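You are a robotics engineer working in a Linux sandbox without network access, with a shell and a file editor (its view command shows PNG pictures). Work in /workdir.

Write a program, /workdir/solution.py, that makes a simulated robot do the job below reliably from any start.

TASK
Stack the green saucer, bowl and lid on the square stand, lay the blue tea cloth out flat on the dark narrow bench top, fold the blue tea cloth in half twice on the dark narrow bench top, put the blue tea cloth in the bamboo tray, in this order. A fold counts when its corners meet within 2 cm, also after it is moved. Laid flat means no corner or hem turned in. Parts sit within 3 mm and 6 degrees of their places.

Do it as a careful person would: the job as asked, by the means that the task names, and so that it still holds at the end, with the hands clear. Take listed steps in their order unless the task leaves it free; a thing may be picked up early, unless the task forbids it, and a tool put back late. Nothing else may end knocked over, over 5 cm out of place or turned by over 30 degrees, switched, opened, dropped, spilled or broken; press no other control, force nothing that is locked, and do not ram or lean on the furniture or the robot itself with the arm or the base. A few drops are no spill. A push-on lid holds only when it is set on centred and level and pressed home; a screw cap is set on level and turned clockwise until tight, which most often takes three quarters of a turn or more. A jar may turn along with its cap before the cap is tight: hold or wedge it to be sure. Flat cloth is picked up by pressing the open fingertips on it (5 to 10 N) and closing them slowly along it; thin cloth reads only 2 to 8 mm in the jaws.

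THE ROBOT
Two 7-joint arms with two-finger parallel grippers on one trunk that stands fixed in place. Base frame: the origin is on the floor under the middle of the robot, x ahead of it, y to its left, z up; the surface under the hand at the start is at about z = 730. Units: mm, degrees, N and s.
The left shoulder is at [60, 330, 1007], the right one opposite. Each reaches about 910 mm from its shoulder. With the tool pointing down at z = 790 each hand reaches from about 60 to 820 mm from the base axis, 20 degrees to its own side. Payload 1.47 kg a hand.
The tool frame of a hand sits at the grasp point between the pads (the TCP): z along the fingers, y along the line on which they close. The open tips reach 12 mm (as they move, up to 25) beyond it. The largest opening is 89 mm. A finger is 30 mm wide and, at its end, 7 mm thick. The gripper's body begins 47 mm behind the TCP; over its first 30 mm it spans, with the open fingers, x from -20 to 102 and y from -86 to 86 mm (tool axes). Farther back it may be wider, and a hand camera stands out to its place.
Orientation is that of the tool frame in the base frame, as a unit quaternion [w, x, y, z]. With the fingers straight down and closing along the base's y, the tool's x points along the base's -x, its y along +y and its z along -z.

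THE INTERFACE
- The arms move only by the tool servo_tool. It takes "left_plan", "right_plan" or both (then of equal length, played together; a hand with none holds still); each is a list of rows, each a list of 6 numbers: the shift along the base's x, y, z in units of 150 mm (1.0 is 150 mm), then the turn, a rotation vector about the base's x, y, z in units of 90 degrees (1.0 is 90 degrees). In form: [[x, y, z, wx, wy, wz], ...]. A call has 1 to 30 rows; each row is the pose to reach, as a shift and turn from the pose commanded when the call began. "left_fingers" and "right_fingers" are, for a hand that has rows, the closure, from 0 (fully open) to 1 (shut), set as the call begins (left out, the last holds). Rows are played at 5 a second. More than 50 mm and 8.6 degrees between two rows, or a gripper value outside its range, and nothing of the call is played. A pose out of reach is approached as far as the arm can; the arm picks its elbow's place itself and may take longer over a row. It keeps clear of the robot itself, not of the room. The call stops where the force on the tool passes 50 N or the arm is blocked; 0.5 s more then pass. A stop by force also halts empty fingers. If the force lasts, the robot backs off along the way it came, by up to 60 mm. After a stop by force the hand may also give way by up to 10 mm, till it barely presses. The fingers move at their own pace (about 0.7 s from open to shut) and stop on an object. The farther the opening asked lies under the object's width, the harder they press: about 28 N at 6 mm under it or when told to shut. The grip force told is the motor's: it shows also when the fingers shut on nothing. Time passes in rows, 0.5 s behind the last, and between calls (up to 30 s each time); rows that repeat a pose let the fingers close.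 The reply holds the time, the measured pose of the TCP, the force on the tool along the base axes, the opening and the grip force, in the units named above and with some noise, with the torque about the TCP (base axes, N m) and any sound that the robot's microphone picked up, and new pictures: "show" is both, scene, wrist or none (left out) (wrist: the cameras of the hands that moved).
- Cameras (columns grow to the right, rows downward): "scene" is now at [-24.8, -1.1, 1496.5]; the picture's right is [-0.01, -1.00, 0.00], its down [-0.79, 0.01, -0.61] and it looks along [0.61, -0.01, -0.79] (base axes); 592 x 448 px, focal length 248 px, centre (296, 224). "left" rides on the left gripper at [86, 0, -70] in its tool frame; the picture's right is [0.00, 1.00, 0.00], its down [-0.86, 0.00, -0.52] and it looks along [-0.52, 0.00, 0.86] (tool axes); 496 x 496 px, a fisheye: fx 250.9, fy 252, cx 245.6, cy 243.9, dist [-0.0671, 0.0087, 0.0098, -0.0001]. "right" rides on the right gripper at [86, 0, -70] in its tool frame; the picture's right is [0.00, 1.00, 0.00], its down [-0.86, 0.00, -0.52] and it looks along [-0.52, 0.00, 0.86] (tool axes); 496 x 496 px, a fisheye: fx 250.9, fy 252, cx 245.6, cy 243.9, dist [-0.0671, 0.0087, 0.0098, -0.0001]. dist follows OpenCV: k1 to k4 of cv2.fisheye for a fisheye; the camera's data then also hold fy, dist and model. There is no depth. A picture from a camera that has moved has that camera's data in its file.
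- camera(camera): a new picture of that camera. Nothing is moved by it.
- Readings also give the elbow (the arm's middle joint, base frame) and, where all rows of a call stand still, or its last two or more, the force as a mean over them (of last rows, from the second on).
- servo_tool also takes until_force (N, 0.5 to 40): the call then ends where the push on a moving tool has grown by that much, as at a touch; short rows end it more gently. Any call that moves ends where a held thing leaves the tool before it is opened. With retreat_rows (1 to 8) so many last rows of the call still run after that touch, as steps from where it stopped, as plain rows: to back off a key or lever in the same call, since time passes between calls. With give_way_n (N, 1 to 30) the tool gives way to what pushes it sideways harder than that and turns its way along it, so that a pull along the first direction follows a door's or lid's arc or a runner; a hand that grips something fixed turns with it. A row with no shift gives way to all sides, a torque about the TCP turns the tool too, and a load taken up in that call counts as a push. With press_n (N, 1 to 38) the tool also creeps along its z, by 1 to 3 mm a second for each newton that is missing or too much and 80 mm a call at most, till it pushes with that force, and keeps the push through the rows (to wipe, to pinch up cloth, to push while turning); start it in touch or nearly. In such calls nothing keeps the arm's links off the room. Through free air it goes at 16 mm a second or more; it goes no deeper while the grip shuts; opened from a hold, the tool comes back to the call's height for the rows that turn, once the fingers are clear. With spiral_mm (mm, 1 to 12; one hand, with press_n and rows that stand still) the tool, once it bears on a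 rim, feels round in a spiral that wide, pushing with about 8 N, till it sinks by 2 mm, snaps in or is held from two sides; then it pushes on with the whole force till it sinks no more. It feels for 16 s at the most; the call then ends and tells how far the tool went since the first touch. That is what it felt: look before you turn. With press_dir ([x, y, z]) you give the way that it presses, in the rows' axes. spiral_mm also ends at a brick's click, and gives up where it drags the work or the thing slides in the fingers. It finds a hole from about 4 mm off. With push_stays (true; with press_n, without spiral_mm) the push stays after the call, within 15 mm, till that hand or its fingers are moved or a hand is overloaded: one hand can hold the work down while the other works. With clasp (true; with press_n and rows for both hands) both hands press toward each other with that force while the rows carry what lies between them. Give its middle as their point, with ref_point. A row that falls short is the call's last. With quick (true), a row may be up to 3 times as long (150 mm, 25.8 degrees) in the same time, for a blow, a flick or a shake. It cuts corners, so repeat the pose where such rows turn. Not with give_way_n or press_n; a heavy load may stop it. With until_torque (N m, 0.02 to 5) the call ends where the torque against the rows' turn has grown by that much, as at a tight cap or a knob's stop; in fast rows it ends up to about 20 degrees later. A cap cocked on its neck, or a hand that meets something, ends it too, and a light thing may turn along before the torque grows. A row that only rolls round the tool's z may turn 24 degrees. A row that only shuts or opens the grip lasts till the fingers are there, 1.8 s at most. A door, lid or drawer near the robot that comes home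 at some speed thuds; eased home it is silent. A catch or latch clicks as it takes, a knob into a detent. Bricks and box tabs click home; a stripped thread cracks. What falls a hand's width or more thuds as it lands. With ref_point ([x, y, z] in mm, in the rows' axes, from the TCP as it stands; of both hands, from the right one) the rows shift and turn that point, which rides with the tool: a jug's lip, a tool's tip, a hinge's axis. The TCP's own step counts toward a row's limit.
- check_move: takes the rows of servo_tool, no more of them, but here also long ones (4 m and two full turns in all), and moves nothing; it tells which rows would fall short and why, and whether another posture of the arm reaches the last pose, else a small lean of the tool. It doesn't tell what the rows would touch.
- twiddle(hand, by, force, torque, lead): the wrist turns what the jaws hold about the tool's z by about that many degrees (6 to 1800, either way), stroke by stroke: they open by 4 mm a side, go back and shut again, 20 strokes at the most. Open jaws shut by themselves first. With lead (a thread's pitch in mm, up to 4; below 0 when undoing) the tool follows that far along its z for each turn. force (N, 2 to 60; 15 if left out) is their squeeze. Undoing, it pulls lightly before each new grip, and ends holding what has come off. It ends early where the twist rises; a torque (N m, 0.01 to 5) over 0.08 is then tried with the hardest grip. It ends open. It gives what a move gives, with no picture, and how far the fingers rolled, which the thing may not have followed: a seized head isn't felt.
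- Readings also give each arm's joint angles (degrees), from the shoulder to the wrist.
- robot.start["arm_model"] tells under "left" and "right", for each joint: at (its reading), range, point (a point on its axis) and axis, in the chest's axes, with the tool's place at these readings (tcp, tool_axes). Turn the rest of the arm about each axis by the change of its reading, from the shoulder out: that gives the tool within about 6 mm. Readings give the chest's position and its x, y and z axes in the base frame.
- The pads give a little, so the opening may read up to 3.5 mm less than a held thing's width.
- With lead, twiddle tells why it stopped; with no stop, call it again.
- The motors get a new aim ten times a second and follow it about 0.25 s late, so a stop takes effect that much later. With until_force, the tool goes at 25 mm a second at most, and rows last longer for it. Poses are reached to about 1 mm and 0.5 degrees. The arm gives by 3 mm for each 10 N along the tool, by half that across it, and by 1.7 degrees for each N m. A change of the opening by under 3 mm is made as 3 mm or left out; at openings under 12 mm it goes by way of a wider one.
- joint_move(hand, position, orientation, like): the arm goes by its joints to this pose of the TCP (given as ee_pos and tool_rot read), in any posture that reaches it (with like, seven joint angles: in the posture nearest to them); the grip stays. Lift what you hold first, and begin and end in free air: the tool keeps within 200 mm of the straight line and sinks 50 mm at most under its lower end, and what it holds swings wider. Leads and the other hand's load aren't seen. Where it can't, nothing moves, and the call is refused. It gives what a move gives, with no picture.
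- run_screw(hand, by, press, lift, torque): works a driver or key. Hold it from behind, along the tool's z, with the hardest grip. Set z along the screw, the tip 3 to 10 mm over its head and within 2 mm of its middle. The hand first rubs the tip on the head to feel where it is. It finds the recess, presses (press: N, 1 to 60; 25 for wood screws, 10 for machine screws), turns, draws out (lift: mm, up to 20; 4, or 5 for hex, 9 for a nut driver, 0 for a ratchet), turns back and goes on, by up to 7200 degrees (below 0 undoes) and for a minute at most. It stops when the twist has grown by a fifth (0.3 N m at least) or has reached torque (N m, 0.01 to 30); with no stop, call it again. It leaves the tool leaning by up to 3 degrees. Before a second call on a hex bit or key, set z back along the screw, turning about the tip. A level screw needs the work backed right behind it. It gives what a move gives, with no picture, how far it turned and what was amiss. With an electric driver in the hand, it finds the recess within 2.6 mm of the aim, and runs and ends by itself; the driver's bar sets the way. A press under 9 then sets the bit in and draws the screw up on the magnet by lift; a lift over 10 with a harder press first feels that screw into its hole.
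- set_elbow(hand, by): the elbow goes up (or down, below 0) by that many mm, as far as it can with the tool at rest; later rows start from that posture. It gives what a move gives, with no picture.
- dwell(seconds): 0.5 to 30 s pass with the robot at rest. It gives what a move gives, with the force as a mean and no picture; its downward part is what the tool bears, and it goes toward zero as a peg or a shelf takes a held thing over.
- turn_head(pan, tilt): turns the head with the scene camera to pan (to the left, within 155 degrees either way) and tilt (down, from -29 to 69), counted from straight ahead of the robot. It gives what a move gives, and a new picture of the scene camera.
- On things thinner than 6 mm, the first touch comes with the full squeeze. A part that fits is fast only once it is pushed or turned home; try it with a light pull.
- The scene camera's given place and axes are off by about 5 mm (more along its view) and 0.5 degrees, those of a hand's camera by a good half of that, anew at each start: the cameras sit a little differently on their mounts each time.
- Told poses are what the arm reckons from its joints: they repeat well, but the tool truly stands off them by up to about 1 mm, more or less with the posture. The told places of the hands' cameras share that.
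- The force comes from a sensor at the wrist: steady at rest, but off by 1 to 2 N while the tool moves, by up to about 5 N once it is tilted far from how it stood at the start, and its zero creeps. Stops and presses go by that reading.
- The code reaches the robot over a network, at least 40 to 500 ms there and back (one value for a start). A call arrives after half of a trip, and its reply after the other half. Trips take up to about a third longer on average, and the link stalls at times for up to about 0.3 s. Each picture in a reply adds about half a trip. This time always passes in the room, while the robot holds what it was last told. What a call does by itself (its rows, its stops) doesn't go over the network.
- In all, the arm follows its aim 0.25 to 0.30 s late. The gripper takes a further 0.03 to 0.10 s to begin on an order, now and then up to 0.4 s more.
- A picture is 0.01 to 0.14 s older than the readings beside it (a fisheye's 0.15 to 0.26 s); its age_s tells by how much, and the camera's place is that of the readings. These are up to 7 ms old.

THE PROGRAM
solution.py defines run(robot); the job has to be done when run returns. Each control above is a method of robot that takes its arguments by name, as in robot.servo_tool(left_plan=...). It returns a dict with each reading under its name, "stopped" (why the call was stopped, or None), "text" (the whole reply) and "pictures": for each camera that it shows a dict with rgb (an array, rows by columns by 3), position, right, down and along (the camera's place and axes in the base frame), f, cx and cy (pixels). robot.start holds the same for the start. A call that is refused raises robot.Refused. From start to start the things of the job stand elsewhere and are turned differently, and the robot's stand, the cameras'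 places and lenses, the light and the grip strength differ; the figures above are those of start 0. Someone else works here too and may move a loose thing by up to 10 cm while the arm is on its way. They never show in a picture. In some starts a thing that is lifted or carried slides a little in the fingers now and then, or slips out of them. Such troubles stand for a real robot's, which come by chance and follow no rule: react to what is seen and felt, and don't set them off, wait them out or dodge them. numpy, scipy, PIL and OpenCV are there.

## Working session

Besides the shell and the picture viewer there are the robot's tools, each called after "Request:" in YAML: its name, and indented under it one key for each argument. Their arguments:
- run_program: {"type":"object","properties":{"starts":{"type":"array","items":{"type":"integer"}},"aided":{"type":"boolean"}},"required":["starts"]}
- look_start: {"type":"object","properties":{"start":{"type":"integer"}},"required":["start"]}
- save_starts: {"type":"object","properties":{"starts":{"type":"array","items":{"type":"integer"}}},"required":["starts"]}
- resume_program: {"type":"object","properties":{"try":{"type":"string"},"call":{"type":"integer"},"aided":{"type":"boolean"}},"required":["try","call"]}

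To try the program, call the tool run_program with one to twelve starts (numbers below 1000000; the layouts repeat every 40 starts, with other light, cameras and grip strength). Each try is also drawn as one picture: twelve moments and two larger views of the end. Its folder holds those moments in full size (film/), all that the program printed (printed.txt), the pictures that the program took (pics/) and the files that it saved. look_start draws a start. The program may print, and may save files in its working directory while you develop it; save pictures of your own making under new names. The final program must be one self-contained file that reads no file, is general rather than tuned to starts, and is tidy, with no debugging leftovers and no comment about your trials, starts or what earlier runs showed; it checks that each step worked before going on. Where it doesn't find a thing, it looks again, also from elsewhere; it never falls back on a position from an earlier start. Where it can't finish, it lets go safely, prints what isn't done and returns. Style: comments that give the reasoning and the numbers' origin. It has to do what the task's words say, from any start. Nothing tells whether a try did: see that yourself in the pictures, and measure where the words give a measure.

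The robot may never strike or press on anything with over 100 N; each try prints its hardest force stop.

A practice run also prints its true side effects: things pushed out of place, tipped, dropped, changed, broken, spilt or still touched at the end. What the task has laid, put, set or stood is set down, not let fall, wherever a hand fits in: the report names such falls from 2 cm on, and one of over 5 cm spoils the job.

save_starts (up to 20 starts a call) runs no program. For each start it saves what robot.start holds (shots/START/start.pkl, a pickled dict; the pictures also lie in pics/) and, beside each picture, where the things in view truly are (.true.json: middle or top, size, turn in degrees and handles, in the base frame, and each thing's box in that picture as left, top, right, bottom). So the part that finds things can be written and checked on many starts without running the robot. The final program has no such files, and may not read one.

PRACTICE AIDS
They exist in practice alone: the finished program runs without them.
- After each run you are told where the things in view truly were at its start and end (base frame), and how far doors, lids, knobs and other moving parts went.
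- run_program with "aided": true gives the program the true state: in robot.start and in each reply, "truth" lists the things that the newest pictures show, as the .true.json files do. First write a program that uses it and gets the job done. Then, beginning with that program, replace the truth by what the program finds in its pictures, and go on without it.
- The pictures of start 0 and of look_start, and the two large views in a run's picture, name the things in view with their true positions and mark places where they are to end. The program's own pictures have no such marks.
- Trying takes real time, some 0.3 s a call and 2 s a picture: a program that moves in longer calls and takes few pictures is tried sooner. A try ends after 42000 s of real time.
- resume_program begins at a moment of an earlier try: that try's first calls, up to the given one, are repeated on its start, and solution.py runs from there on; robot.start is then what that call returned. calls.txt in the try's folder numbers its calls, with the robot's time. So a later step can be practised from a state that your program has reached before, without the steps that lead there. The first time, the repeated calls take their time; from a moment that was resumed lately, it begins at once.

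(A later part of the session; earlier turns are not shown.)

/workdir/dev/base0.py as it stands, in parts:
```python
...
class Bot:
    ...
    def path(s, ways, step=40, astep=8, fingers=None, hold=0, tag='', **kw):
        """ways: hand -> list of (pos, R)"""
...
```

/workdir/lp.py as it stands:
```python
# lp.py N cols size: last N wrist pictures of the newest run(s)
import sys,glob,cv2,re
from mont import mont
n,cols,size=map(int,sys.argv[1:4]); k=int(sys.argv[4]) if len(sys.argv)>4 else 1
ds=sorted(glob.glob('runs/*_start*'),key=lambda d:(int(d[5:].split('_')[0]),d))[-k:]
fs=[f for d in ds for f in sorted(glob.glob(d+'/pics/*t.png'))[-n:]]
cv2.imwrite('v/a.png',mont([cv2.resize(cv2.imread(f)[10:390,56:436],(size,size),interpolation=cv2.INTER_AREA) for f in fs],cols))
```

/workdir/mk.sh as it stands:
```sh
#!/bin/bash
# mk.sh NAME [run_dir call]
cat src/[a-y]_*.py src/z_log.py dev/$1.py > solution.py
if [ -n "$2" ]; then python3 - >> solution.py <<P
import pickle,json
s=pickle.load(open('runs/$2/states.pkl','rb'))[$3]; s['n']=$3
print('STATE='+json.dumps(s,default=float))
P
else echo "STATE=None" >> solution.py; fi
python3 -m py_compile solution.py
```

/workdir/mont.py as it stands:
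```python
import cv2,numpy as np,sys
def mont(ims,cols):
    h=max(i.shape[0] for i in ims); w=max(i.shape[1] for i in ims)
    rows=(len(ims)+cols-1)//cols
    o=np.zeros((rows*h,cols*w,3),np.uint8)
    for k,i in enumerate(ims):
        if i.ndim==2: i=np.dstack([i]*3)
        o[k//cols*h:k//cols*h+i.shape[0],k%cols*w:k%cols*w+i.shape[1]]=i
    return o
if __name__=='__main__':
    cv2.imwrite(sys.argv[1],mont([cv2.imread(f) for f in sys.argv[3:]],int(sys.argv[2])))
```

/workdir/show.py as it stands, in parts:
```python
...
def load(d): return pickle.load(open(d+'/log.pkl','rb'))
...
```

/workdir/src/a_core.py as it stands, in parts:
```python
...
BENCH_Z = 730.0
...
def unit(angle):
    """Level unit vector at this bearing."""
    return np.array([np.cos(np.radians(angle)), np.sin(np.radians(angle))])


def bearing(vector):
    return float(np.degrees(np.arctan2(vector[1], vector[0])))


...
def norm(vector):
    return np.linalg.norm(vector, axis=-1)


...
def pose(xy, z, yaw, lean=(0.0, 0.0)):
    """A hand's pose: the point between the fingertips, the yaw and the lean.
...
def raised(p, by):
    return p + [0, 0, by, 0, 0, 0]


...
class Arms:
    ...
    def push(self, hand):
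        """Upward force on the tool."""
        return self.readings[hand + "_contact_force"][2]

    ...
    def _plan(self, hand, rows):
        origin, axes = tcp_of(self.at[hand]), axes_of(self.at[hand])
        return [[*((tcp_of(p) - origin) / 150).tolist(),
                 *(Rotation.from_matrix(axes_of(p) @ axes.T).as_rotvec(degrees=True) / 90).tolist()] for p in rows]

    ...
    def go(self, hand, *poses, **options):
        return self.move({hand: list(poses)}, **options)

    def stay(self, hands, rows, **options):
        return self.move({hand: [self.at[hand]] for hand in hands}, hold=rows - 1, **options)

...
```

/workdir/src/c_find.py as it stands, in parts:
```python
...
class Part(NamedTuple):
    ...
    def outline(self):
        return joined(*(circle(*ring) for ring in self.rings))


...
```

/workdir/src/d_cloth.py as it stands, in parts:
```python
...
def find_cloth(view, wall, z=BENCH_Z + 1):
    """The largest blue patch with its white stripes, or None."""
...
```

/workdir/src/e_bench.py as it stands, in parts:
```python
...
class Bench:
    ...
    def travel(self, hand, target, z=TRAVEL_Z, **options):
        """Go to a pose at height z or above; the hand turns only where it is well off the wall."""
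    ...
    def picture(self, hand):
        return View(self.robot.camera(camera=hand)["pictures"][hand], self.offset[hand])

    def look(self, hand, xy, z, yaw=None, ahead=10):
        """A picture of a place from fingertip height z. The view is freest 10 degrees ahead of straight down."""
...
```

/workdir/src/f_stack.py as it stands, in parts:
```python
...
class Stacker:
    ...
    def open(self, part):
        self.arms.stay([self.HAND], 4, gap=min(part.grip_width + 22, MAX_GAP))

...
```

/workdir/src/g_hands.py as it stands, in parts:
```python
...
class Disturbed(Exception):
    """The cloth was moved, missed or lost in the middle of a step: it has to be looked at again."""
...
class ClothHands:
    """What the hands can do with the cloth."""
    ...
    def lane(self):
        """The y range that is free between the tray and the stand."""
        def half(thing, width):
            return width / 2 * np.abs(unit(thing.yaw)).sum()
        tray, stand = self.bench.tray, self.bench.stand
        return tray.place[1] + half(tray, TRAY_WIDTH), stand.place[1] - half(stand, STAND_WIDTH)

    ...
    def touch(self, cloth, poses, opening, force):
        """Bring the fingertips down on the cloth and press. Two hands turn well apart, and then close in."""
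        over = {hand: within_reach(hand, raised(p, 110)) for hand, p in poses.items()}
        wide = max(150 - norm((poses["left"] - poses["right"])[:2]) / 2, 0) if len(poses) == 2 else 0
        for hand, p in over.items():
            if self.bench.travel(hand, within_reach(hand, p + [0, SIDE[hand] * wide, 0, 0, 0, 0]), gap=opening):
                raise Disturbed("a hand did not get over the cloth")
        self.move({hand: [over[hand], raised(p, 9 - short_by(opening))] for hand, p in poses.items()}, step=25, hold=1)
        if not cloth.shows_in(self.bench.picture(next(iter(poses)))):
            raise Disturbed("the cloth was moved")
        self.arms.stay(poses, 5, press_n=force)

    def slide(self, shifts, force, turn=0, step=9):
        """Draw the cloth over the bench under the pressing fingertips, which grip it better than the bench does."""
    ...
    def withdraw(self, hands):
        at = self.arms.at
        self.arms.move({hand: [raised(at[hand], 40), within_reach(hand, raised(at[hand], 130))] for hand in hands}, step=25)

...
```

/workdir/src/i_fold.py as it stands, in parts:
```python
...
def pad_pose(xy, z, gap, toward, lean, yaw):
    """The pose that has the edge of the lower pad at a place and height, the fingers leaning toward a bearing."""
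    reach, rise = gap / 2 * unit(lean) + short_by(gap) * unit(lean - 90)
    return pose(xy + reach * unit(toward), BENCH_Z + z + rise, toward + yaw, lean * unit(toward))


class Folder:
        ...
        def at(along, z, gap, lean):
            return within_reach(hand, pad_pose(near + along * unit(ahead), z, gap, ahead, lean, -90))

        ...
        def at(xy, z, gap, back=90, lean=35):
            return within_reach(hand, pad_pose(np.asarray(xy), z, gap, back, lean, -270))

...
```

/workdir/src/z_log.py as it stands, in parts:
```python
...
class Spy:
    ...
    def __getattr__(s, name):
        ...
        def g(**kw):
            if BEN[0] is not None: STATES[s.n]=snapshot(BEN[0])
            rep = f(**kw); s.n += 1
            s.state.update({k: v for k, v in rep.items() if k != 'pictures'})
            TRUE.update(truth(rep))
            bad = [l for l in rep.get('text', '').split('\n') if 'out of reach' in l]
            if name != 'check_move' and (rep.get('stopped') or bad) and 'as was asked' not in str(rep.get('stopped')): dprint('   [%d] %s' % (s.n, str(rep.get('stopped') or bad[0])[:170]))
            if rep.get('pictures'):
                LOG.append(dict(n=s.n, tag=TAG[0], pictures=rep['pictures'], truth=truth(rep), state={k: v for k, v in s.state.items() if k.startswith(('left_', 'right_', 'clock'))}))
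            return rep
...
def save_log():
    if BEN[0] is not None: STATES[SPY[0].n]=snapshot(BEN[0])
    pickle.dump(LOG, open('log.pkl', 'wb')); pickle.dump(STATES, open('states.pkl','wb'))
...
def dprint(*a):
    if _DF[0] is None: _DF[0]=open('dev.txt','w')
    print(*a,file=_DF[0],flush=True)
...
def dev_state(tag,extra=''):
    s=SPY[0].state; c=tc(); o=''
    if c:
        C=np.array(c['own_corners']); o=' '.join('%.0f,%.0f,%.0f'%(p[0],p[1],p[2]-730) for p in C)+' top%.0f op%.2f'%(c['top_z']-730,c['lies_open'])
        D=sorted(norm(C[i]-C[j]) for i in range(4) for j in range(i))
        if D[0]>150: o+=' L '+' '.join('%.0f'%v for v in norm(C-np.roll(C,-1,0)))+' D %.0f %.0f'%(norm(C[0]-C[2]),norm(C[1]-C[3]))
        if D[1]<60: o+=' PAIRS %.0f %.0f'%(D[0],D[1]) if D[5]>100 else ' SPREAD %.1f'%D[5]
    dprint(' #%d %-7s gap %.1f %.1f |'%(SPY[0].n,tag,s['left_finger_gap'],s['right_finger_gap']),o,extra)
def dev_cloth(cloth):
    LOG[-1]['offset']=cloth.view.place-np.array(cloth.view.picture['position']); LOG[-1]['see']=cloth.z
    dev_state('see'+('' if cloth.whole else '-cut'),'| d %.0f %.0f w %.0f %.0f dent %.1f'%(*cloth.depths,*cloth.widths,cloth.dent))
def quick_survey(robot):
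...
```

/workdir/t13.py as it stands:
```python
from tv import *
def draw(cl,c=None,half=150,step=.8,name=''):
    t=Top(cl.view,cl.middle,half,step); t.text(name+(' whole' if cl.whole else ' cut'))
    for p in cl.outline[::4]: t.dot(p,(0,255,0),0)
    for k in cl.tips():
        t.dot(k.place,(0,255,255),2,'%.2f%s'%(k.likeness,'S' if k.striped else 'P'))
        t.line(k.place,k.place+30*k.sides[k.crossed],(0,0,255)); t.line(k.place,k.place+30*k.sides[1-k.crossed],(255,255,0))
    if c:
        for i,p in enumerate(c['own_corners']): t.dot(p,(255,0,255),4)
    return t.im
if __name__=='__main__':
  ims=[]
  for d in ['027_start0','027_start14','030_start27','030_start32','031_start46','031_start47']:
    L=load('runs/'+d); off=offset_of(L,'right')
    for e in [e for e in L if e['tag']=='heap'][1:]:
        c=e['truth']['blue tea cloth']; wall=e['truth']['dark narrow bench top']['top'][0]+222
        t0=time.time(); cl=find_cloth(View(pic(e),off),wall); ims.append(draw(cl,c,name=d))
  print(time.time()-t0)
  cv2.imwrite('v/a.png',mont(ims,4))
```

```bash
cd /workdir; cat > dl.sh <<'P'
#!/bin/bash
# dev.txt of the newest N runs, from the stack on
for d in $(ls -d runs/*_start* | sort -V | tail -${1:-1}); do echo "== $d"; sed -n '/^STACKED/,$p' $d/dev.txt | head -${2:-45} | cut -c1-190; done
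P
./dl.sh 2
```

```text
== runs/059_start0
STACKED #71 edge 405 lane -159 215 stack 0.0/0 1.0/0 2.2/0
 #73 see     gap 40.0 88.8 | 672,9,1 674,114,1 755,147,1 699,-77,1 top53 op0.33 | d 159 163 w 210 139 dent 28.9
pairs 2.66/22 1.32/54 1.13/316 0.97/74
  fetch [-133.   -8.]
 #81 see     gap 40.0 88.8 | 543,-5,1 532,105,1 627,141,1 577,-88,1 top51 op0.36 | d 173 183 w 223 119 dent 34.8
pairs 2.68/15 2.11/212 1.34/32 1.10/34
  take [595.  98. 291.] [ 556.  -38. -308.]
 #91 pinched gap 2.0 2.0 | 541,-14,0 530,104,1 606,135,1 570,-83,1 top51 op0.33 
 #93 taut    gap 2.0 2.0 | 560,-107,63 523,125,79 585,163,268 569,-108,229 top283 op0.13 L 235 203 274 166 D 340 281 
 #102 see     gap 30.0 30.0 | 434,-118,2 448,134,28 634,164,1 638,-106,1 top28 op0.71 L 254 190 270 204 D 346 307 | d 207 204 w 272 279 dent 10.4
 #112 see     gap 0.0 0.0 | 434,-118,2 448,134,28 699,169,1 708,-104,1 top28 op0.95 L 254 255 273 274 D 391 354 | d 275 276 w 274 278 dent 9.2
pairs 2.76/35 2.46/80 2.24/0 1.88/0
  take [649. 151.  91.] [ 655.  -90. -264.]
 #120 pinched gap 2.0 2.0 | 453,-120,1 464,135,28 687,170,1 697,-106,1 top28 op0.88 L 257 227 276 244 D 373 336 
 #122 taut    gap 2.0 2.0 | 550,-112,61 531,139,69 565,162,231 558,-107,227 top282 op0.10 L 252 167 269 166 D 323 294 
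 #130 see     gap 30.0 30.0 | 432,-115,1 443,148,23 624,165,4 634,-107,1 top23 op0.69 L 264 183 272 202 D 340 319 | d 195 202 w 273 283 dent 6.0
 #140 see     gap 0.0 0.0 | 507,-105,1 529,158,23 713,169,1 714,-106,1 top23 op0.72 L 265 186 275 207 D 343 323 | d 196 204 w 274 283 dent 5.5
 #150 see     gap 0.0 0.0 | 531,-105,1 553,158,23 799,166,1 789,-109,1 top23 op0.92 L 265 247 275 258 D 381 357 | d 259 256 w 274 283 dent 5.5
 #160 see     gap 0.0 0.0 | 538,-106,1 556,156,23 821,166,1 815,-111,1 top23 op0.99 L 264 266 277 277 D 393 373 | d 278 277 w 276 278 dent 2.4
 #168 pinched gap 2.4 2.0 | 554,-109,1 571,156,22 805,167,1 798,-111,1 top22 op0.88 L 266 235 278 244 D 373 351 
 #169 up      gap 2.4 2.0 | 632,-114,46 631,151,49 654,168,44 640,-109,44 top182 op0.09 PAIRS 10 29 
 #171 drawn   gap 2.0 2.0 | 455,-114,3 461,150,22 453,167,1 454,-110,2 top23 op0.50 PAIRS 4 28 
 #176 see     gap 27.2 26.8 | 455,-114,3 460,150,22 453,167,1 454,-110,2 top22 op0.52 PAIRS 4 28 | d 145 145 w 289 283 dent 3.8
   over 83.2 yaw 0.1
 #184 see     gap 27.2 70.0 | 384,90,2 648,73,20 664,79,1 388,90,1 top20 op0.51 PAIRS 4 26 | d 262 255 w 144 143 dent 3.1
   over 13.2 yaw -2.3
 #195 shut9   gap 27.2 2.4 | 394,91,22 648,73,20 664,79,1 392,89,14 top25 op0.50 PAIRS 8 26 
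 #197 over    gap 27.2 2.0 | 664,74,26 653,79,3 664,80,1 653,74,25 top30 op0.25 SPREAD 27.1 
 #202 see     gap 27.2 40.0 | 673,77,1 653,79,2 664,80,1 662,81,2 top20 op0.26 SPREAD 20.1 | d 150 144 w 152 142 dent 3.6
 #214 see     gap 27.2 70.0 | 530,54,1 531,33,2 529,45,1 527,41,2 top21 op0.26 SPREAD 21.0 | d 144 147 w 148 141 dent 4.5
   out of tray 230
 #223 shut    gap 27.2 10.0 | 529,61,1 530,41,2 528,52,1 526,48,2 top24 op0.26 SPREAD 20.0 
 #224 in      gap 27.2 10.0 | 539,-186,6 536,-202,7 535,-192,6 534,-201,7 top26 op0.26 SPREAD 16.3 
 #228 see     gap 27.2 24.0 | 539,-186,6 536,-202,7 535,-192,6 534,-201,7 top24 op0.26 SPREAD 16.3 | d 143 143 w 148 138 dent 5.8
   out of tray -14
 #233 END     gap 88.8 88.8 | 539,-186,6 536,-202,7 535,-192,6 534,-201,7 top24 op0.26 SPREAD 16.3 stack 0.0/0 1.0/0 2.2/0 real 700
== runs/059_start1
STACKED #71 edge 200 lane -160 148 stack 1.0/0 1.4/0 1.4/0
 #73 see     gap 40.0 88.9 | 394,-30,1 380,67,2 483,100,1 424,-120,1 top58 op0.35 | d 221 176 w 266 62 dent 54.1
pairs 2.66/28 1.83/171 1.54/98 1.49/67
  fetch [-60.   3.]
 #81 see     gap 40.0 88.9 | 353,-32,1 325,66,2 438,99,1 368,-123,1 top55 op0.36 | d 215 195 w 249 71 dent 46.8
pairs 2.71/15 1.85/156 1.49/90 1.43/159
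  take [402.  61. 282.] [ 351.  -71. -310.]
 #91 pinched gap 2.3 2.1 | 350,-38,1 325,66,2 417,95,1 364,-118,1 top55 op0.33 
 #93 taut    gap 2.3 2.1 | 355,-142,62 335,111,76 344,131,244 359,-146,227 top283 op0.10 L 254 169 278 165 D 328 299 
 #102 see     gap 30.4 29.9 | 227,-153,3 228,112,1 414,131,1 445,-137,1 top24 op0.72 L 265 187 270 219 D 340 330 | d 190 214 w 271 283 dent 6.8
 #112 see     gap 0.0 0.0 | 227,-153,3 230,112,1 436,136,1 502,-134,1 top27 op0.87 L 265 207 278 276 D 357 367 | d 215 282 w 275 279 dent 10.0
 #122 see     gap 0.0 0.0 | 237,-150,3 231,115,1 499,139,1 504,-134,1 top12 op0.95 L 265 269 273 267 D 390 369 | d 283 264 w 274 278 dent 9.0
 #132 see     gap 0.0 0.0 | 237,-150,3 231,115,1 499,139,1 509,-134,1 top9 op0.96 L 265 269 273 272 D 390 373 | d 281 270 w 274 277 dent 8.7
pairs 2.66/0 2.65/0 2.27/0 1.95/0
  take [482. -86. 190.] [ 254.  -97. -173.]
 #140 pinched gap 2.3 2.3 | 236,-137,6 235,103,1 502,122,1 508,-121,1 top17 op0.89 L 240 268 243 273 D 371 353 
 #142 taut    gap 2.3 2.1 | 368,-143,234 352,-129,69 357,132,60 347,129,226 top282 op0.10 L 166 261 166 273 D 326 302 
 #151 see     gap 30.4 29.9 | 431,-140,2 235,-134,1 226,132,1 420,134,1 top16 op0.72 L 196 266 194 274 D 341 326 | d 196 202 w 272 284 dent 5.6
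 #162 see     gap 0.0 0.0 | 497,-142,2 235,-134,1 226,132,1 494,133,1 top16 op0.96 L 262 266 268 275 D 385 372 | d 271 268 w 272 289 dent 7.5
 #172 see     gap 0.0 0.0 | 502,-142,2 235,-134,1 226,132,1 497,134,1 top11 op0.98 L 267 266 271 276 D 389 375 | d 274 274 w 274 286 dent 6.4
pairs 2.78/0 2.65/0 2.26/0 2.07/0
  take [250.  86. 187.] [ 480.   84. -180.]
 #180 pinched gap 2.3 2.3 | 504,-122,2 235,-119,1 227,123,1 498,123,1 top14 op0.89 L 269 242 271 245 D 370 357 
 #182 taut    gap 2.1 2.1 | 349,-139,60 365,126,68 355,136,234 354,-139,227 top282 op0.07 L 266 167 275 167 D 325 309 
 #190 see     gap 29.9 29.9 | 225,-140,2 231,129,1 421,135,1 430,-134,1 top16 op0.71 L 269 190 269 205 D 338 330 | d 196 207 w 275 282 dent 6.1
 #200 see     gap 0.0 0.0 | 225,-140,2 231,129,1 421,135,1 431,-134,1 top16 op0.71 L 269 190 269 206 D 338 330 | d 197 208 w 276 282 dent 6.1
 #210 see     gap 0.0 0.0 | 226,-140,1 231,129,1 496,137,1 495,-137,1 top12 op0.96 L 269 265 274 269 D 387 375 | d 273 273 w 276 284 dent 7.1
 #220 see     gap 0.0 0.0 | 223,-142,2 226,134,1 499,135,1 499,-142,1 top6 op1.00 L 276 273 277 276 D 391 388 | d 279 280 w 281 282 dent 5.3
 #228 pinched gap 2.3 2.3 | 236,-141,2 240,132,1 484,135,1 483,-143,1 top16 op0.91 L 273 244 278 247 D 371 367 
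 #229 up      gap 2.3 2.3 | 318,-148,46 336,125,48 337,131,46 324,-145,46 top184 op0.08 PAIRS 6 7 
 #231 drawn   gap 2.3 2.3 | 250,-148,3 251,126,2 249,131,1 250,-146,2 top24 op0.49 PAIRS 2 5 
 #236 see     gap 27.3 27.3 | 250,-148,3 251,126,2 249,131,1 250,-146,2 top7 op0.50 PAIRS 2 5 | d 143 145 w 285 283 dent 4.3
   over 90.6 yaw 0.9
 #244 see     gap 27.3 69.7 | 182,46,3 456,56,2 460,58,1 184,45,2 top7 op0.51 PAIRS 2 5 | d 261 270 w 144 142 dent 3.1
   over 14.5 yaw 2.5
   [248] right hand out of reach, approached as far as the arm can: row 5 (row 5: the arm would meet the robot's body; short by 12.0 mm and 0.0 degrees)
  !! out of reach
 #254 see     gap 40.3 39.5 | 182,46,3 456,56,2 460,58,1 184,45,2 top7 op0.51 PAIRS 2 5 | d 260 270 w 144 142 dent 3.3
   over 14.6 yaw 2.6
   [258] right hand out of reach, approached as far as the arm can: row 5 (row 5: the arm would meet the robot's body; short by 8.0 mm and 0.0 degrees)
  !! out of reach
 #264 see     gap 40.3 39.5 | 182,46,3 456,56,2 460,58,1 184,45,2 top7 op0.51 PAIRS 2 5 | d 261 270 w 144 142 dent 3.3
   over 14.6 yaw 2.5
   [268] right hand out of reach, approached as far as the arm can: row 5 (row 5: the arm would meet the robot's body; short by 8.0 mm and 0.0 degrees)
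  !! out of reach
```

```bash
cd /workdir; cat cv.py; ls runs/059_start0/pics | tail -32 | grep png | tr '\n' ' '; tail -1 runs/059_start1/dev.txt
```

```text
# python cv.py cols run_dirs... : top views of all cloth looks
from t13 import *
ims=[]
for d in sys.argv[2:]:
    for e in load(d):
        if 'see' not in e: continue
        p=dict(pic(e)); p['position']=np.array(p['position'])+e['offset']
        wall=e['truth']['dark narrow bench top']['top'][0]+222 if 'dark narrow bench top' in e['truth'] else wall
        cl=find_cloth(View(p),wall,e['see']); ims.append(draw(cl,e['truth'].get('blue tea cloth'),170,340/(1560/int(sys.argv[1])),d[5:].replace('_start',':')+' #%d'%e['n']))
cv2.imwrite('v/a.png',mont(ims,int(sys.argv[1])))
183_left.png 188_left.png 194_left.png 199_left.png 212_right.png 216_right.png 221_right.png 224_right.png 241_right.png 244_right.png 249_right.png 254_right.png 257_right.png 260_right.png 269_right.png 273_right.png  #739 END     gap 38.7 40.0 | 547,-161,1 571,94,2 403,134,2 383,-139,13 top31 op0.68 L 256 173 274 166 D 328 300 stack 1.0/0 1.4/0 1.4/0 real 3857
```

```bash
cd /workdir; cat > pv.py <<'P'
# pv.py run cols size call...: wrist pictures of these calls
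import sys,pickle,cv2,numpy as np
from mont import mont
d=sys.argv[1]; cols,size=map(int,sys.argv[2:4]); ns=list(map(int,sys.argv[4:]))
L={l['n']:l for l in pickle.load(open('runs/%s/log.pkl'%d,'rb'))}
ims=[]
for n in ns:
    k=min(L,key=lambda k:abs(k-n)); im=np.array(next(iter(L[k]['pictures'].values()))['rgb'])[20:320,96:396,::-1]
    im=cv2.resize(im,(size,size),interpolation=cv2.INTER_CUBIC); cv2.putText(im,str(k),(4,16),0,.5,(0,255,255),1); ims.append(im)
cv2.imwrite('v/a.png',mont(ims,cols))
P
python3 pv.py 059_start0 3 380 81 102 112 130 160 176
```

```text
(no output)
```

View /workdir/v/a.png

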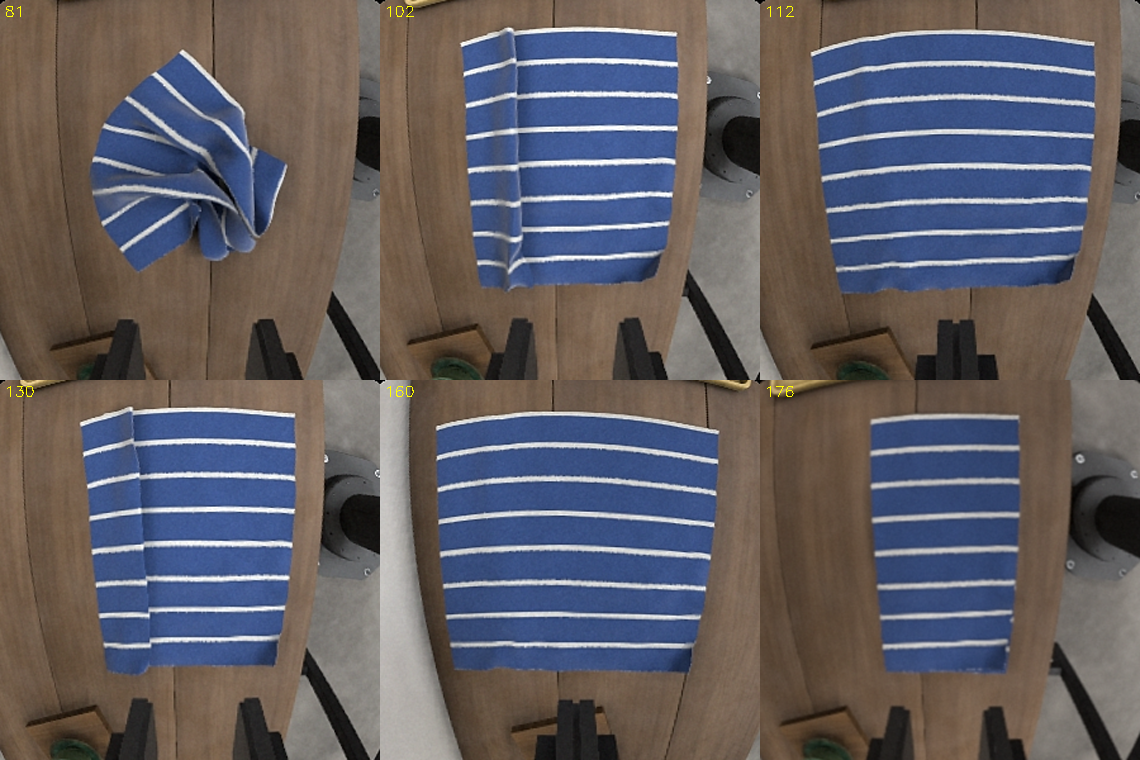

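```bash
cd /workdir; python3 - <<'P'
import pickle,numpy as np
np.set_printoptions(precision=1,suppress=True,linewidth=200)
for d,rg in (('059_start1',(100,222)),('059_start0',(100,160))):
  for l in pickle.load(open('runs/%s/log.pkl'%d,'rb')):
    if rg[0]<=l['n']<=rg[1] and 'see' not in l:
        st=l['state']; c=l['truth'].get('blue tea cloth')
        if st['left_finger_gap']<5: print(l['n'],np.array(st['left_ee_pos']),np.array(st['right_ee_pos']),c and np.array(c['own_corners'])[:,:2].tolist())
P
python3 - <<'P'
import pickle,cv2,numpy as np,sys
sys.path.insert(0,'/workdir')
from mont import mont
L={l['n']:l for l in pickle.load(open('/workdir/runs/059_start1/log.pkl','rb'))}
ims=[]
for n in (102,106,190,194,200,204):
    k=min(L,key=lambda k:abs(k-n)); im=np.array(next(iter(L[k]['pictures'].values()))['rgb'])[40:380,76:416,::-1].copy()
    cv2.putText(im,str(k),(4,16),0,.5,(0,255,255),1); ims.append(im)
cv2.imwrite('/workdir/v/a.png',mont(ims,3))
P
sed -n 190,201p runs/059_start1/calls.txt
```

```text
106 [406.2 112.5 764.2] [ 429.7 -121.9  763.7] [[227.0, -153.0], [228.0, 112.0], [414.0, 131.0], [445.0, -137.0]]
116 [433.4 104.6 763.2] [ 486.8 -119.6  763. ] [[227.0, -153.0], [230.0, 112.0], [436.0, 136.0], [502.0, -134.0]]
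126 [491.2 115.6 762.8] [ 488.  -115.   762.5] [[237.0, -150.0], [231.0, 115.0], [499.0, 139.0], [504.0, -134.0]]
156 [409.2 115.1 763.1] [ 417.4 -120.3  763.4] [[431.0, -140.0], [235.0, -134.0], [226.0, 132.0], [420.0, 134.0]]
166 [483.5 118.2 762.6] [ 482.7 -123.7  763.4] [[497.0, -142.0], [235.0, -134.0], [226.0, 132.0], [494.0, 133.0]]
194 [411.2 117.1 763.9] [ 415.3 -116.9  763.3] [[225.0, -140.0], [231.0, 129.0], [421.0, 135.0], [430.0, -134.0]]
204 [410.9 117.  762.7] [ 417.  -116.6  762.7] [[225.0, -140.0], [231.0, 129.0], [421.0, 135.0], [431.0, -134.0]]
214 [251.5 111.6 763.1] [ 469.4 -115.7  762.9] [[226.0, -140.0], [231.0, 129.0], [496.0, 137.0], [495.0, -137.0]]
106 [623.  144.8 764.7] [623.4 -86.9 763. ] [[434.0, -118.0], [448.0, 134.0], [634.0, 164.0], [638.0, -106.0]]
134 [611.2 146.1 762.4] [619.3 -88.6 762.4] [[432.0, -115.0], [443.0, 148.0], [624.0, 165.0], [634.0, -107.0]]
144 [695.9 149.4 761.9] [694.5 -89.3 760.8] [[507.0, -105.0], [529.0, 158.0], [713.0, 169.0], [714.0, -106.0]]
154 [779.1 147.7 762.4] [767.4 -91.3 762.3] [[531.0, -105.0], [553.0, 158.0], [799.0, 166.0], [789.0, -109.0]]
190 433.4 s camera
191 436.6 s servo_tool
192 439.9 s servo_tool
193 442.4 s servo_tool
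194 442.7 s camera
195 444.9 s servo_tool
196 447.8 s servo_tool
197 449.8 s servo_tool
198 453.1 s servo_tool
199 455.7 s servo_tool
200 456.1 s camera
201 458.7 s servo_tool
```

View /workdir/v/a.png

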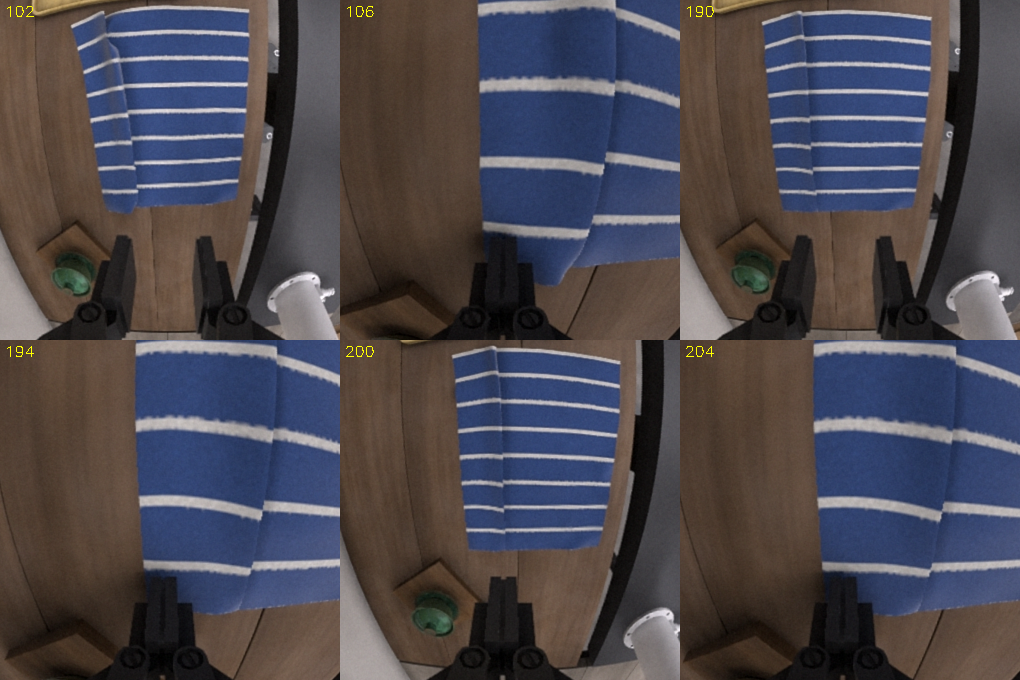

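```bash
cd /workdir; python3 - <<'P'
import pickle,numpy as np
np.set_printoptions(precision=1,suppress=True,linewidth=200)
for d,rg in (('059_start1',(70,260)),('059_start0',(70,230))):
  o=[]
  for l in pickle.load(open('runs/%s/log.pkl'%d,'rb')):
    if rg[0]<=l['n']<=rg[1]:
        st=l['state']; o.append('%d:%.1f/%.1f'%(l['n'],st['left_contact_force'][2],st['right_contact_force'][2]))
  print(' '.join(o))
S=pickle.load(open('runs/059_start1/states.pkl','rb'))
for n in (105,106,107,108,109,194,195,196,197,204,205,206,207): print(n,*[np.array(S[n]['at'][h][:3]) for h in ('left','right')])
P
```

```text
71:0.1/0.1 73:0.3/0.2 76:0.5/0.2 81:0.2/0.3 87:0.1/0.2 102:0.5/0.4 106:0.5/0.2 112:0.2/0.3 116:0.3/0.3 122:0.5/0.4 126:0.3/0.5 132:0.3/0.4 136:0.2/0.3 151:0.2/0.3 156:0.4/0.3 162:0.4/0.2 166:0.5/0.5 172:0.4/0.3 176:0.2/0.6 190:0.1/0.2 194:0.2/0.4 200:-0.1/0.0 204:0.4/0.3 210:0.0/0.3 214:0.2/0.2 220:0.0/0.4 224:0.2/0.3 236:0.1/0.2 239:0.0/0.3 244:-0.1/0.3 247:-0.2/0.2 254:0.0/0.2 257:0.1/0.3
71:-0.2/0.0 73:-0.1/-0.2 76:-0.1/0.1 81:-0.2/0.0 87:0.0/0.2 102:0.1/-0.1 106:-0.2/-0.3 112:0.1/-0.4 116:0.1/-0.3 130:0.3/-0.3 134:0.1/0.2 140:-0.1/-0.1 144:0.3/-0.2 150:0.0/-0.3 154:0.1/0.2 160:0.0/0.1 164:0.2/-0.1 176:-0.2/-0.3 179:-0.1/0.0 184:-0.1/0.3 187:-0.6/0.2 202:0.1/-0.1 205:-0.3/-0.2 209:-0.1/0.1 214:0.0/-0.2 217:-0.2/0.4 219:-0.4/-0.1 228:-0.1/-0.1
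105 [406.9 111.8 739. ] [ 429.  -121.9  739. ]
106 [406.9 111.8 739. ] [ 429.  -121.9  739. ]
107 [406.1 112.  733.6] [ 429.7 -121.6  733.3]
108 [497.6 119.3 729.3] [ 497.5 -118.9  730.5]
109 [497.6 119.3 859.3] [ 497.5 -118.9  860.5]
194 [411.5 116.8 739. ] [ 415.6 -117.4  739. ]
195 [411.3 117.4 733.5] [ 415.5 -117.1  732.8]
196 [497.3 119.2 729.4] [ 490.8 -118.   729.2]
197 [497.3 119.2 859.4] [ 490.8 -118.   859.2]
204 [411.5 116.8 739. ] [ 417.5 -117.2  739. ]
205 [411.2 117.5 733. ] [ 416.9 -116.8  732.8]
206 [496.4 119.6 730.3] [ 491.1 -118.2  730.4]
207 [496.4 119.6 860.3] [ 491.1 -118.2  860.4]
```

```bash
cd /workdir; python3 - <<'P'
s=open('src/g_hands.py').read()
s=s.replace('''        self.arms.stay(poses, 5, press_n=force)

''','''        self.press(poses, force)

    def press(self, hands, force):
        """A light press creeps slowly, so wait till it is felt."""
        for _ in range(4):
            self.arms.stay(hands, 6, press_n=force)
            if all(self.arms.push(hand) > 0.6 * force for hand in hands):
                return
        raise Disturbed("the fingers did not get down to the cloth")

''')
open('src/g_hands.py','w').write(s)
P
cat > dev/i1.py <<'P'
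def run(robot):
    robot,B=quick_survey(robot)
    try:
        H=ClothHands(B); A=B.arms; lane=np.mean(H.lane())
        mid=np.array([680.,28.])
        def views():
            cs=[]
            for dx in (-140,140):
                c=find_cloth(B.look('left',mid+[dx,0],950,90),B.wall); dev_cloth(c); cs.append(c)
            a,b=cs
            D=norm(a.outline[:,None]-b.outline)
            dprint('  haus',D.min(1).max(),a.outline[D.min(1).argmax()],D.min(0).max(),b.outline[D.min(0).argmax()],'corners',a.corners-b.corners)
            return a
        c=views()
        k=c.corners[3]; d=unit(bearing(k-c.corners[1]))
        p=pose(k-60*d,BENCH_Z+3.5,90)
        B.travel('left',raised(p,30),gap=0)
        A.go('left',p,p+[*(42*d),0,0,0,0],step=8,hold=1); dev_state('swept'); B.picture('left'); dev_state('swept')
        H.press(['left'],5); dprint(A.push('left'),A.at['left'])
        H.withdraw(['left'])
        views()
    except (Failed,Disturbed) as e: print('FAILED',e)
    finally: save_log()
P
./mk.sh i1 059_start0 160
```

```text
(no output)
```

Request:
resume_program:
  try: "059_start0"
  call: 160
  aided: true

```text
start 0: the program ran to its end; ended at 335 s after 13 calls; force stops 0; side effects: none; picture: runs/060_start0/film.png
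truly, at the start (base frame, mm): square brewing stand middle [685.0, 291.0, 737.0], turned -162.0 degrees; green saucer middle [679.0, 449.0, 739.0], turned 128.0 degrees; brewing bowl middle [478.0, 407.0, 753.0], turned 20.0 degrees; brewing bowl lid middle [516.0, 250.0, 743.0], turned 66.0 degrees; blue tea cloth middle [691.0, 57.0, 746.0], its own corners [[672.0, 9.0, 731.0], [674.0, 114.0, 731.0], [755.0, 147.0, 731.0], [699.0, -77.0, 731.0]], 33% lying open; dark narrow bench top top [624.0, -265.0, 730.0], turned -90.0 degrees; cloth tray top [600.0, -255.0, 735.0], turned -90.0 degrees; bamboo tray middle [600.0, -255.0, 739.0], turned -90.0 degrees
truly, at the end (base frame, mm): square brewing stand middle [685.0, 291.0, 737.0], turned -162.0 degrees; green saucer middle [685.0, 291.0, 748.0], turned 128.0 degrees; brewing bowl middle [685.0, 292.0, 767.0], turned 20.0 degrees; brewing bowl lid middle [684.0, 293.0, 797.0], turned 66.0 degrees; blue tea cloth middle [667.0, 42.0, 731.0], its own corners [[529.0, -96.0, 731.0], [535.0, 176.0, 742.0], [807.0, 180.0, 731.0], [804.0, -96.0, 731.0]], 100% lying open; dark narrow bench top top [624.0, -265.0, 730.0], turned -90.0 degrees; cloth tray top [600.0, -255.0, 735.0], turned -90.0 degrees; upper lantern storey middle [510.0, -455.0, 750.0], turned -90.0 degrees; lantern floor middle [510.0, -555.0, 745.0], turned -90.0 degrees; large lantern roof middle [635.0, -500.0, 753.0], turned -90.0 degrees; bamboo tray middle [600.0, -255.0, 739.0], turned -90.0 degrees; finished pagoda lantern middle [778.0, -530.0, 869.0], turned -90.0 degrees; frog finial middle [500.0, -670.0, 746.0], turned -90.0 degrees; lantern plinth middle [640.0, -680.0, 748.0], turned -90.0 degrees; red candle middle [510.0, -790.0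, 742.0], turned -90.0 degrees
```

```bash
cd /workdir; cat runs/060_start0/dev.txt | cut -c1-200; python3 lp.py 5 5 280
```

```text
edge 405 offset {'left': array([-2.1,  0.5,  6.6]), 'right': array([ 1.8,  2.8, -4.1])} calls 160
 #162 see     gap 0.0 0.0 | 538,-106,1 556,156,23 821,166,1 815,-111,1 top23 op0.99 L 264 266 277 277 D 393 373 | d 276 277 w 274 279 dent 8.1
 #164 see-cut gap 0.0 0.0 | 538,-106,1 556,156,23 821,166,1 815,-111,1 top23 op0.99 L 264 266 277 277 D 393 373 | d 69 57 w 280 284 dent 6.1
  haus 216.65913004186487 [537.6 -28.5] 67.02509098042894 [752.5  99. ] corners [[-221.6   11.7]
 [  -1.2    4. ]
 [   1.    -1.1]
 [-205.7    5.6]]
 #166 swept   gap 0.0 0.0 | 529,-96,1 535,177,15 807,180,1 804,-96,1 top15 op1.00 L 273 272 276 275 D 392 384 
 #167 swept   gap 0.0 0.0 | 529,-96,1 535,177,15 807,180,1 804,-96,1 top15 op1.00 L 273 272 276 275 D 392 384 
5.3 [559.4 157.5 730.7  89.8   0.2   0.1]
 #171 see     gap 0.0 0.0 | 529,-96,1 535,176,12 807,180,1 804,-96,1 top12 op1.00 L 272 272 276 275 D 392 383 | d 278 274 w 279 277 dent 2.9
 #173 see-cut gap 0.0 0.0 | 529,-96,1 535,176,12 807,180,1 804,-96,1 top12 op1.00 L 272 272 276 275 D 392 383 | d 55 69 w 253 305 dent 24.9
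  haus 226.00032190868313 [527.5  63.1] 54.987643146769024 [752.5 125.6] corners [[-229.6  -22.1]
 [  -0.9   28.7]
 [   1.5    0.6]
 [-220.9    4.4]]
```

View /workdir/v/a.png

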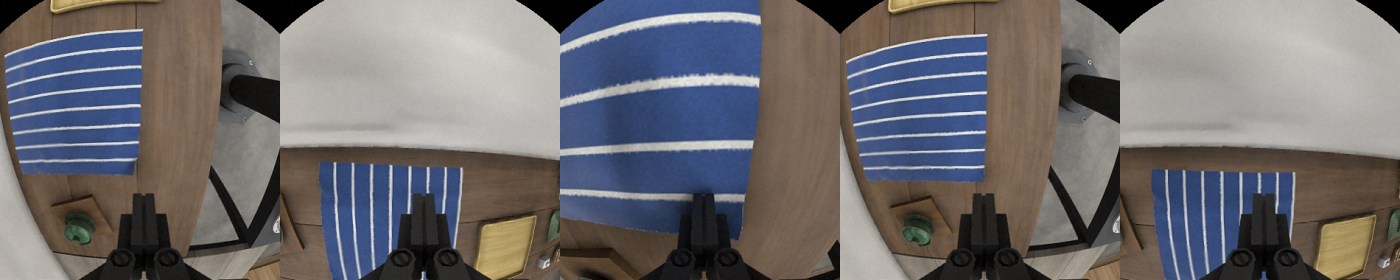

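```bash
cd /workdir; cat > dev/k1.py <<'P'
def run(robot):
    robot,B=quick_survey(robot)
    A=B.arms; hand='right'
    B.travel(hand,pose((330,-60),900,-90))
    for y in (-22,-70):
      near=np.array([185.,y])
      for lean,gap,below in ((28,70,-22),(24,76,-22),(20,84,-20),(16,88,-17)):
        at=lambda al,z,g: pad_pose(near+[al,0],z,g,0,lean,-90)
        o=[]
        for ps in ([at(-8,30,gap),at(-8,below,gap)],[at(16,30,0),at(16,3,0)]):
            r=robot.check_move(right_plan=A._plan(hand,ps)); t=r['text']
            import re; m=re.findall(r'short by ([\d.]+)',t); o.append(m or 'ok')
        dprint(y,lean,o)
    dprint(t[:600])
    save_log()
P
./mk.sh k1 059_start1 244; sed -n '/SPOILT/,$p' runs/059_start1/dev.txt | cut -c1-170 | grep -v pinched | head -48
```

```text
  !! SPOILT
 #327 see     gap 40.3 39.5 | 182,46,3 456,56,2 460,58,1 184,45,2 top7 op0.51 PAIRS 2 5 | d 262 270 w 143 141 dent 2.9
pairs 2.52/0 2.29/87 2.15/0 1.35/85
  take [447. -30. 184.] [ 219.  -40. -177.]
 #337 taut    gap 2.1 3.9 | 320,-154,203 330,119,202 329,64,103 326,-155,201 top283 op0.14 
 #346 see     gap 29.9 29.9 | 333,-140,1 376,122,1 278,73,1 376,-157,2 top33 op0.44 | d 164 111 w 250 271 dent 21.6
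pairs 2.16/185 2.08/0 1.90/0 1.48/0
  take [377. 102. 104.] [ 395. -129. -272.]
 #357 taut    gap 2.1 4.4 | 330,-130,233 336,110,254 336,49,108 346,-149,258 top295 op0.17 
 #365 see     gap 29.9 30.4 | 345,-126,1 380,126,1 286,51,1 369,-144,1 top36 op0.39 | d 172 114 w 234 252 dent 25.8
pairs 1.73/0 1.66/0 1.61/0 1.49/201
  take [339.  61. 299.] [ 399. -121. -286.]
 #376 taut    gap 2.1 9.9 | 329,-138,228 371,115,214 343,131,231 306,-75,123 top300 op0.22 
 #385 see     gap 29.9 29.9 | 387,-138,3 410,115,1 365,122,1 282,-84,5 top42 op0.45 | d 111 202 w 277 250 dent 23.8
pairs 1.63/0 1.61/117 1.43/0 1.31/0
  take [419. 112.  98.] [ 337.  -85. -298.]
 #395 taut    gap 3.1 2.1 | 376,-138,186 351,112,270 329,130,239 343,-142,229 top296 op0.20 PAIRS 42 54 
 #403 see     gap 29.9 29.9 | 352,-132,20 400,113,19 402,121,7 387,-135,4 top37 op0.26 PAIRS 15 39 | d 78 80 w 267 291 dent 23.5
pairs 1.35/0 1.34/0 1.26/0
  take [384. 113. 253.] [ 364.  -97. -186.]
  !! the cloth was moved
 #416 see     gap 40.0 40.0 | 349,-129,12 394,111,11 402,120,6 390,-132,3 top37 op0.27 PAIRS 13 42 | d 150 80 w 244 365 dent 99.6
pairs 1.76/0 1.48/2 1.19/0 1.15/0
  take [385. 110.  81.] [ 370. -120. -251.]
 #426 taut    gap 2.9 2.3 | 354,-134,252 351,109,282 361,114,246 357,-136,265 top293 op0.20 PAIRS 13 38 
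 #434 see     gap 29.6 30.4 | 403,-138,15 401,102,33 412,119,2 412,-134,16 top36 op0.25 PAIRS 10 37 | d 82 77 w 291 244 dent 28.1
pairs 1.63/0 1.31/0 0.98/0 0.95/0
  take [379.  92. 131.] [ 412. -117. -261.]
 #444 taut    gap 1.6 2.9 | 349,-142,265 408,38,119 349,98,211 351,-140,282 top291 op0.21 
 #452 see     gap 29.6 29.6 | 399,-145,20 329,75,1 375,106,1 411,-142,31 top44 op0.29 PAIRS 17 55 | d 133 82 w 240 247 dent 18.1
pairs 1.72/0 1.50/0 1.48/0 1.44/0
  take [372.  93. 113.] [ 399. -126. -262.]
 #462 taut    gap 2.1 2.9 | 350,-139,281 365,106,193 350,126,278 351,-138,283 top300 op0.18 
 #470 see     gap 29.9 29.9 | 391,-141,9 417,114,1 380,122,7 400,-139,23 top39 op0.26 PAIRS 17 38 | d 86 95 w 238 294 dent 16.0
pairs 1.56/0 1.12/5 1.10/0 1.06/0
  take [382. 113.  90.] [ 402. -119. -273.]
 #480 taut    gap 2.3 3.1 | 350,-141,282 373,100,201 350,122,279 351,-138,283 top297 op0.19 
 #488 see     gap 30.4 29.9 | 393,-145,10 448,104,1 386,115,7 396,-140,26 top34 op0.28 | d 100 92 w 246 268 dent 21.4
pairs 1.96/0 0.90/0 0.76/0 0.74/0
  take [389.  96. 107.] [ 397. -123. -275.]
 #498 taut    gap 2.1 3.1 | 350,-141,283 385,19,96 350,125,268 351,-139,282 top297 op0.20 
 #506 see     gap 29.9 29.9 | 399,-148,18 281,47,1 397,123,11 404,-139,31 top41 op0.36 | d 176 140 w 276 183 dent 36.9
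pairs 2.27/0 2.02/0 1.61/5 1.39/5
  take [367. 107.  96.] [ 397. -122. -269.]
 #516 taut    gap 2.1 6.5 | 349,-151,279 344,50,142 387,118,213 352,-139,285 top301 op0.20 
 #524 see     gap 29.9 29.6 | 385,-153,11 344,73,1 444,118,15 403,-140,35 top51 op0.31 | d 166 195 w 278 175 dent 47.2
pairs 2.67/0 1.62/0 1.60/213 1.43/0
  take [405. 102.  93.] [ 386. -128. -264.]
```

Request:
resume_program:
  try: "059_start1"
  call: 244
  aided: true

```text
start 1: the program ran to its end; ended at 569 s after 18 calls; force stops 0; side effects: none; picture: runs/061_start1/film.png
truly, at the start (base frame, mm): square brewing stand middle [482.0, 231.0, 737.0], turned -56.0 degrees; green saucer middle [543.0, 388.0, 739.0], turned 115.0 degrees; brewing bowl middle [338.0, 314.0, 753.0], turned 161.0 degrees; brewing bowl lid middle [320.0, 195.0, 743.0], turned -113.0 degrees; blue tea cloth middle [406.0, 15.0, 746.0], its own corners [[394.0, -30.0, 731.0], [380.0, 67.0, 732.0], [483.0, 100.0, 731.0], [424.0, -120.0, 731.0]], 35% lying open; dark narrow bench top top [424.0, -265.0, 730.0], turned -90.0 degrees; cloth tray top [400.0, -255.0, 735.0], turned -90.0 degrees; bamboo tray middle [400.0, -255.0, 739.0], turned -90.0 degrees
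truly, at the end (base frame, mm): square brewing stand middle [482.0, 231.0, 737.0], turned -56.0 degrees; green saucer middle [481.0, 231.0, 748.0], turned 160.0 degrees; brewing bowl middle [481.0, 232.0, 767.0], turned 167.0 degrees; brewing bowl lid middle [481.0, 232.0, 797.0], turned -113.0 degrees; blue tea cloth middle [325.0, -13.0, 731.0], its own corners [[182.0, 46.0, 733.0], [456.0, 56.0, 732.0], [460.0, 58.0, 731.0], [184.0, 45.0, 732.0]], 51% lying open; dark narrow bench top top [424.0, -265.0, 730.0], turned -90.0 degrees; cloth tray top [400.0, -255.0, 735.0], turned -90.0 degrees; bamboo tray middle [400.0, -255.0, 739.0], turned -90.0 degrees; lotus bud middle [327.0, 713.0, 796.0], turned -90.0 degrees; small pink petal middle [258.0, 731.0, 769.0], turned 0.0 degrees; small pink petal middle [188.0, 697.0, 769.0], turned 0.0 degrees; upper lantern storey middle [310.0, -455.0, 750.0], turned -90.0 degrees; brass incense cup middle [403.0, 770.0, 739.0], turned -90.0 degrees; petal rack middle [253.0, 765.0, 740.0], turned -90.0 degrees
```

```bash
cd /workdir; cat runs/061_start1/dev.txt | cut -c1-400
```

```text
edge 200 offset {'left': array([ 2.8, -2.1, -0.7]), 'right': array([ 1.3,  4.2, -2.2])} calls 244
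-22 28 [['39.0'], ['28.0']]
-22 24 [['36.0'], ['25.0']]
-22 20 [['22.0'], ['22.0']]
-22 16 [['7.0'], ['19.0']]
-70 28 [['39.0'], ['27.0']]
-70 24 [['36.0'], ['25.0']]
-70 20 [['21.0'], ['23.0']]
-70 16 [['7.0'], ['19.0']]
right hand would fall short: row 2 (row 2: the arm would meet the robot's body; short by 19.0 mm and 0.0 degrees; no clear posture reaches the last pose from here; it does with the tool turned by [0.0, 30.0, 0.0] degrees about the base axes)
```

```bash
cd /workdir; for d in 059_start0 059_start1 058_start5; do ls -l --time-style=full-iso runs/$d/solution.py runs/$d/dev.txt runs/$d/pics/$(ls runs/$d/pics | head -1) | awk '{print $7,$9}'; done; ls -d runs/0[12]* | tr '\n' ' '; for d in runs/02[0-9]_start*; do echo $d $(stat -c %y $d/printed.txt | cut -c12-19) $(tail -1 $d/printed.txt | cut -c1-30); done | head -30
```

```text
06:09:51.773914962 runs/059_start0/dev.txt
00:00:00.000000000 runs/059_start0/pics/000_left.json
05:58:11.359278446 runs/059_start0/solution.py
07:02:29.477932036 runs/059_start1/dev.txt
00:00:00.000000000 runs/059_start1/pics/000_left.json
05:58:11.227575892 runs/059_start1/solution.py
05:53:07.899491458 runs/058_start5/dev.txt
00:00:00.000000000 runs/058_start5/pics/128_left.json
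05:50:19.532191740 runs/058_start5/solution.py
runs/010_start1 runs/011_start1 runs/012_start1 runs/013_start1 runs/014_start1 runs/015_start1 runs/016_start1 runs/017_start1 runs/018_start1 runs/019_start1 runs/020_start1 runs/021_start1 runs/022_start1 runs/023_start1 runs/024_start1 runs/025_start1 runs/026_start0 runs/026_start14 runs/027_start0 runs/027_start14 runs/027_start27 runs/027_start38 runs/028_start41 runs/029_start45 runs/020_start1 00:36:14 t166 [395, -277, 904] F [0.0,
runs/021_start1 00:39:46 t161 [397, -269, 905] F [-0.5
runs/022_start1 00:43:05 t164 [408, -271, 905] F [-0.2
runs/023_start1 00:45:18 t162 [414, -269, 906] F [-0.3
runs/024_start1 00:48:23 t168 [396, -249, 903] F [-0.1
runs/025_start1 00:53:44 t172 [397, -250, 904] F [-0.5
runs/026_start0 00:59:19 86.62424206733704
runs/026_start14 00:59:26 93.47861456871033
runs/027_start0 01:09:34 72 calls 21 pics 94
runs/027_start14 01:10:47 120 calls 32 pics 168
runs/027_start27 01:10:14 86 calls 23 pics 135
runs/027_start38 01:10:02 89 calls 24 pics 123
runs/028_start41 01:26:03 lid (0, 0) True TRUE off [-1.
runs/029_start45 01:41:05 bowl (0, 0) plain err [ 0.2 -0
```

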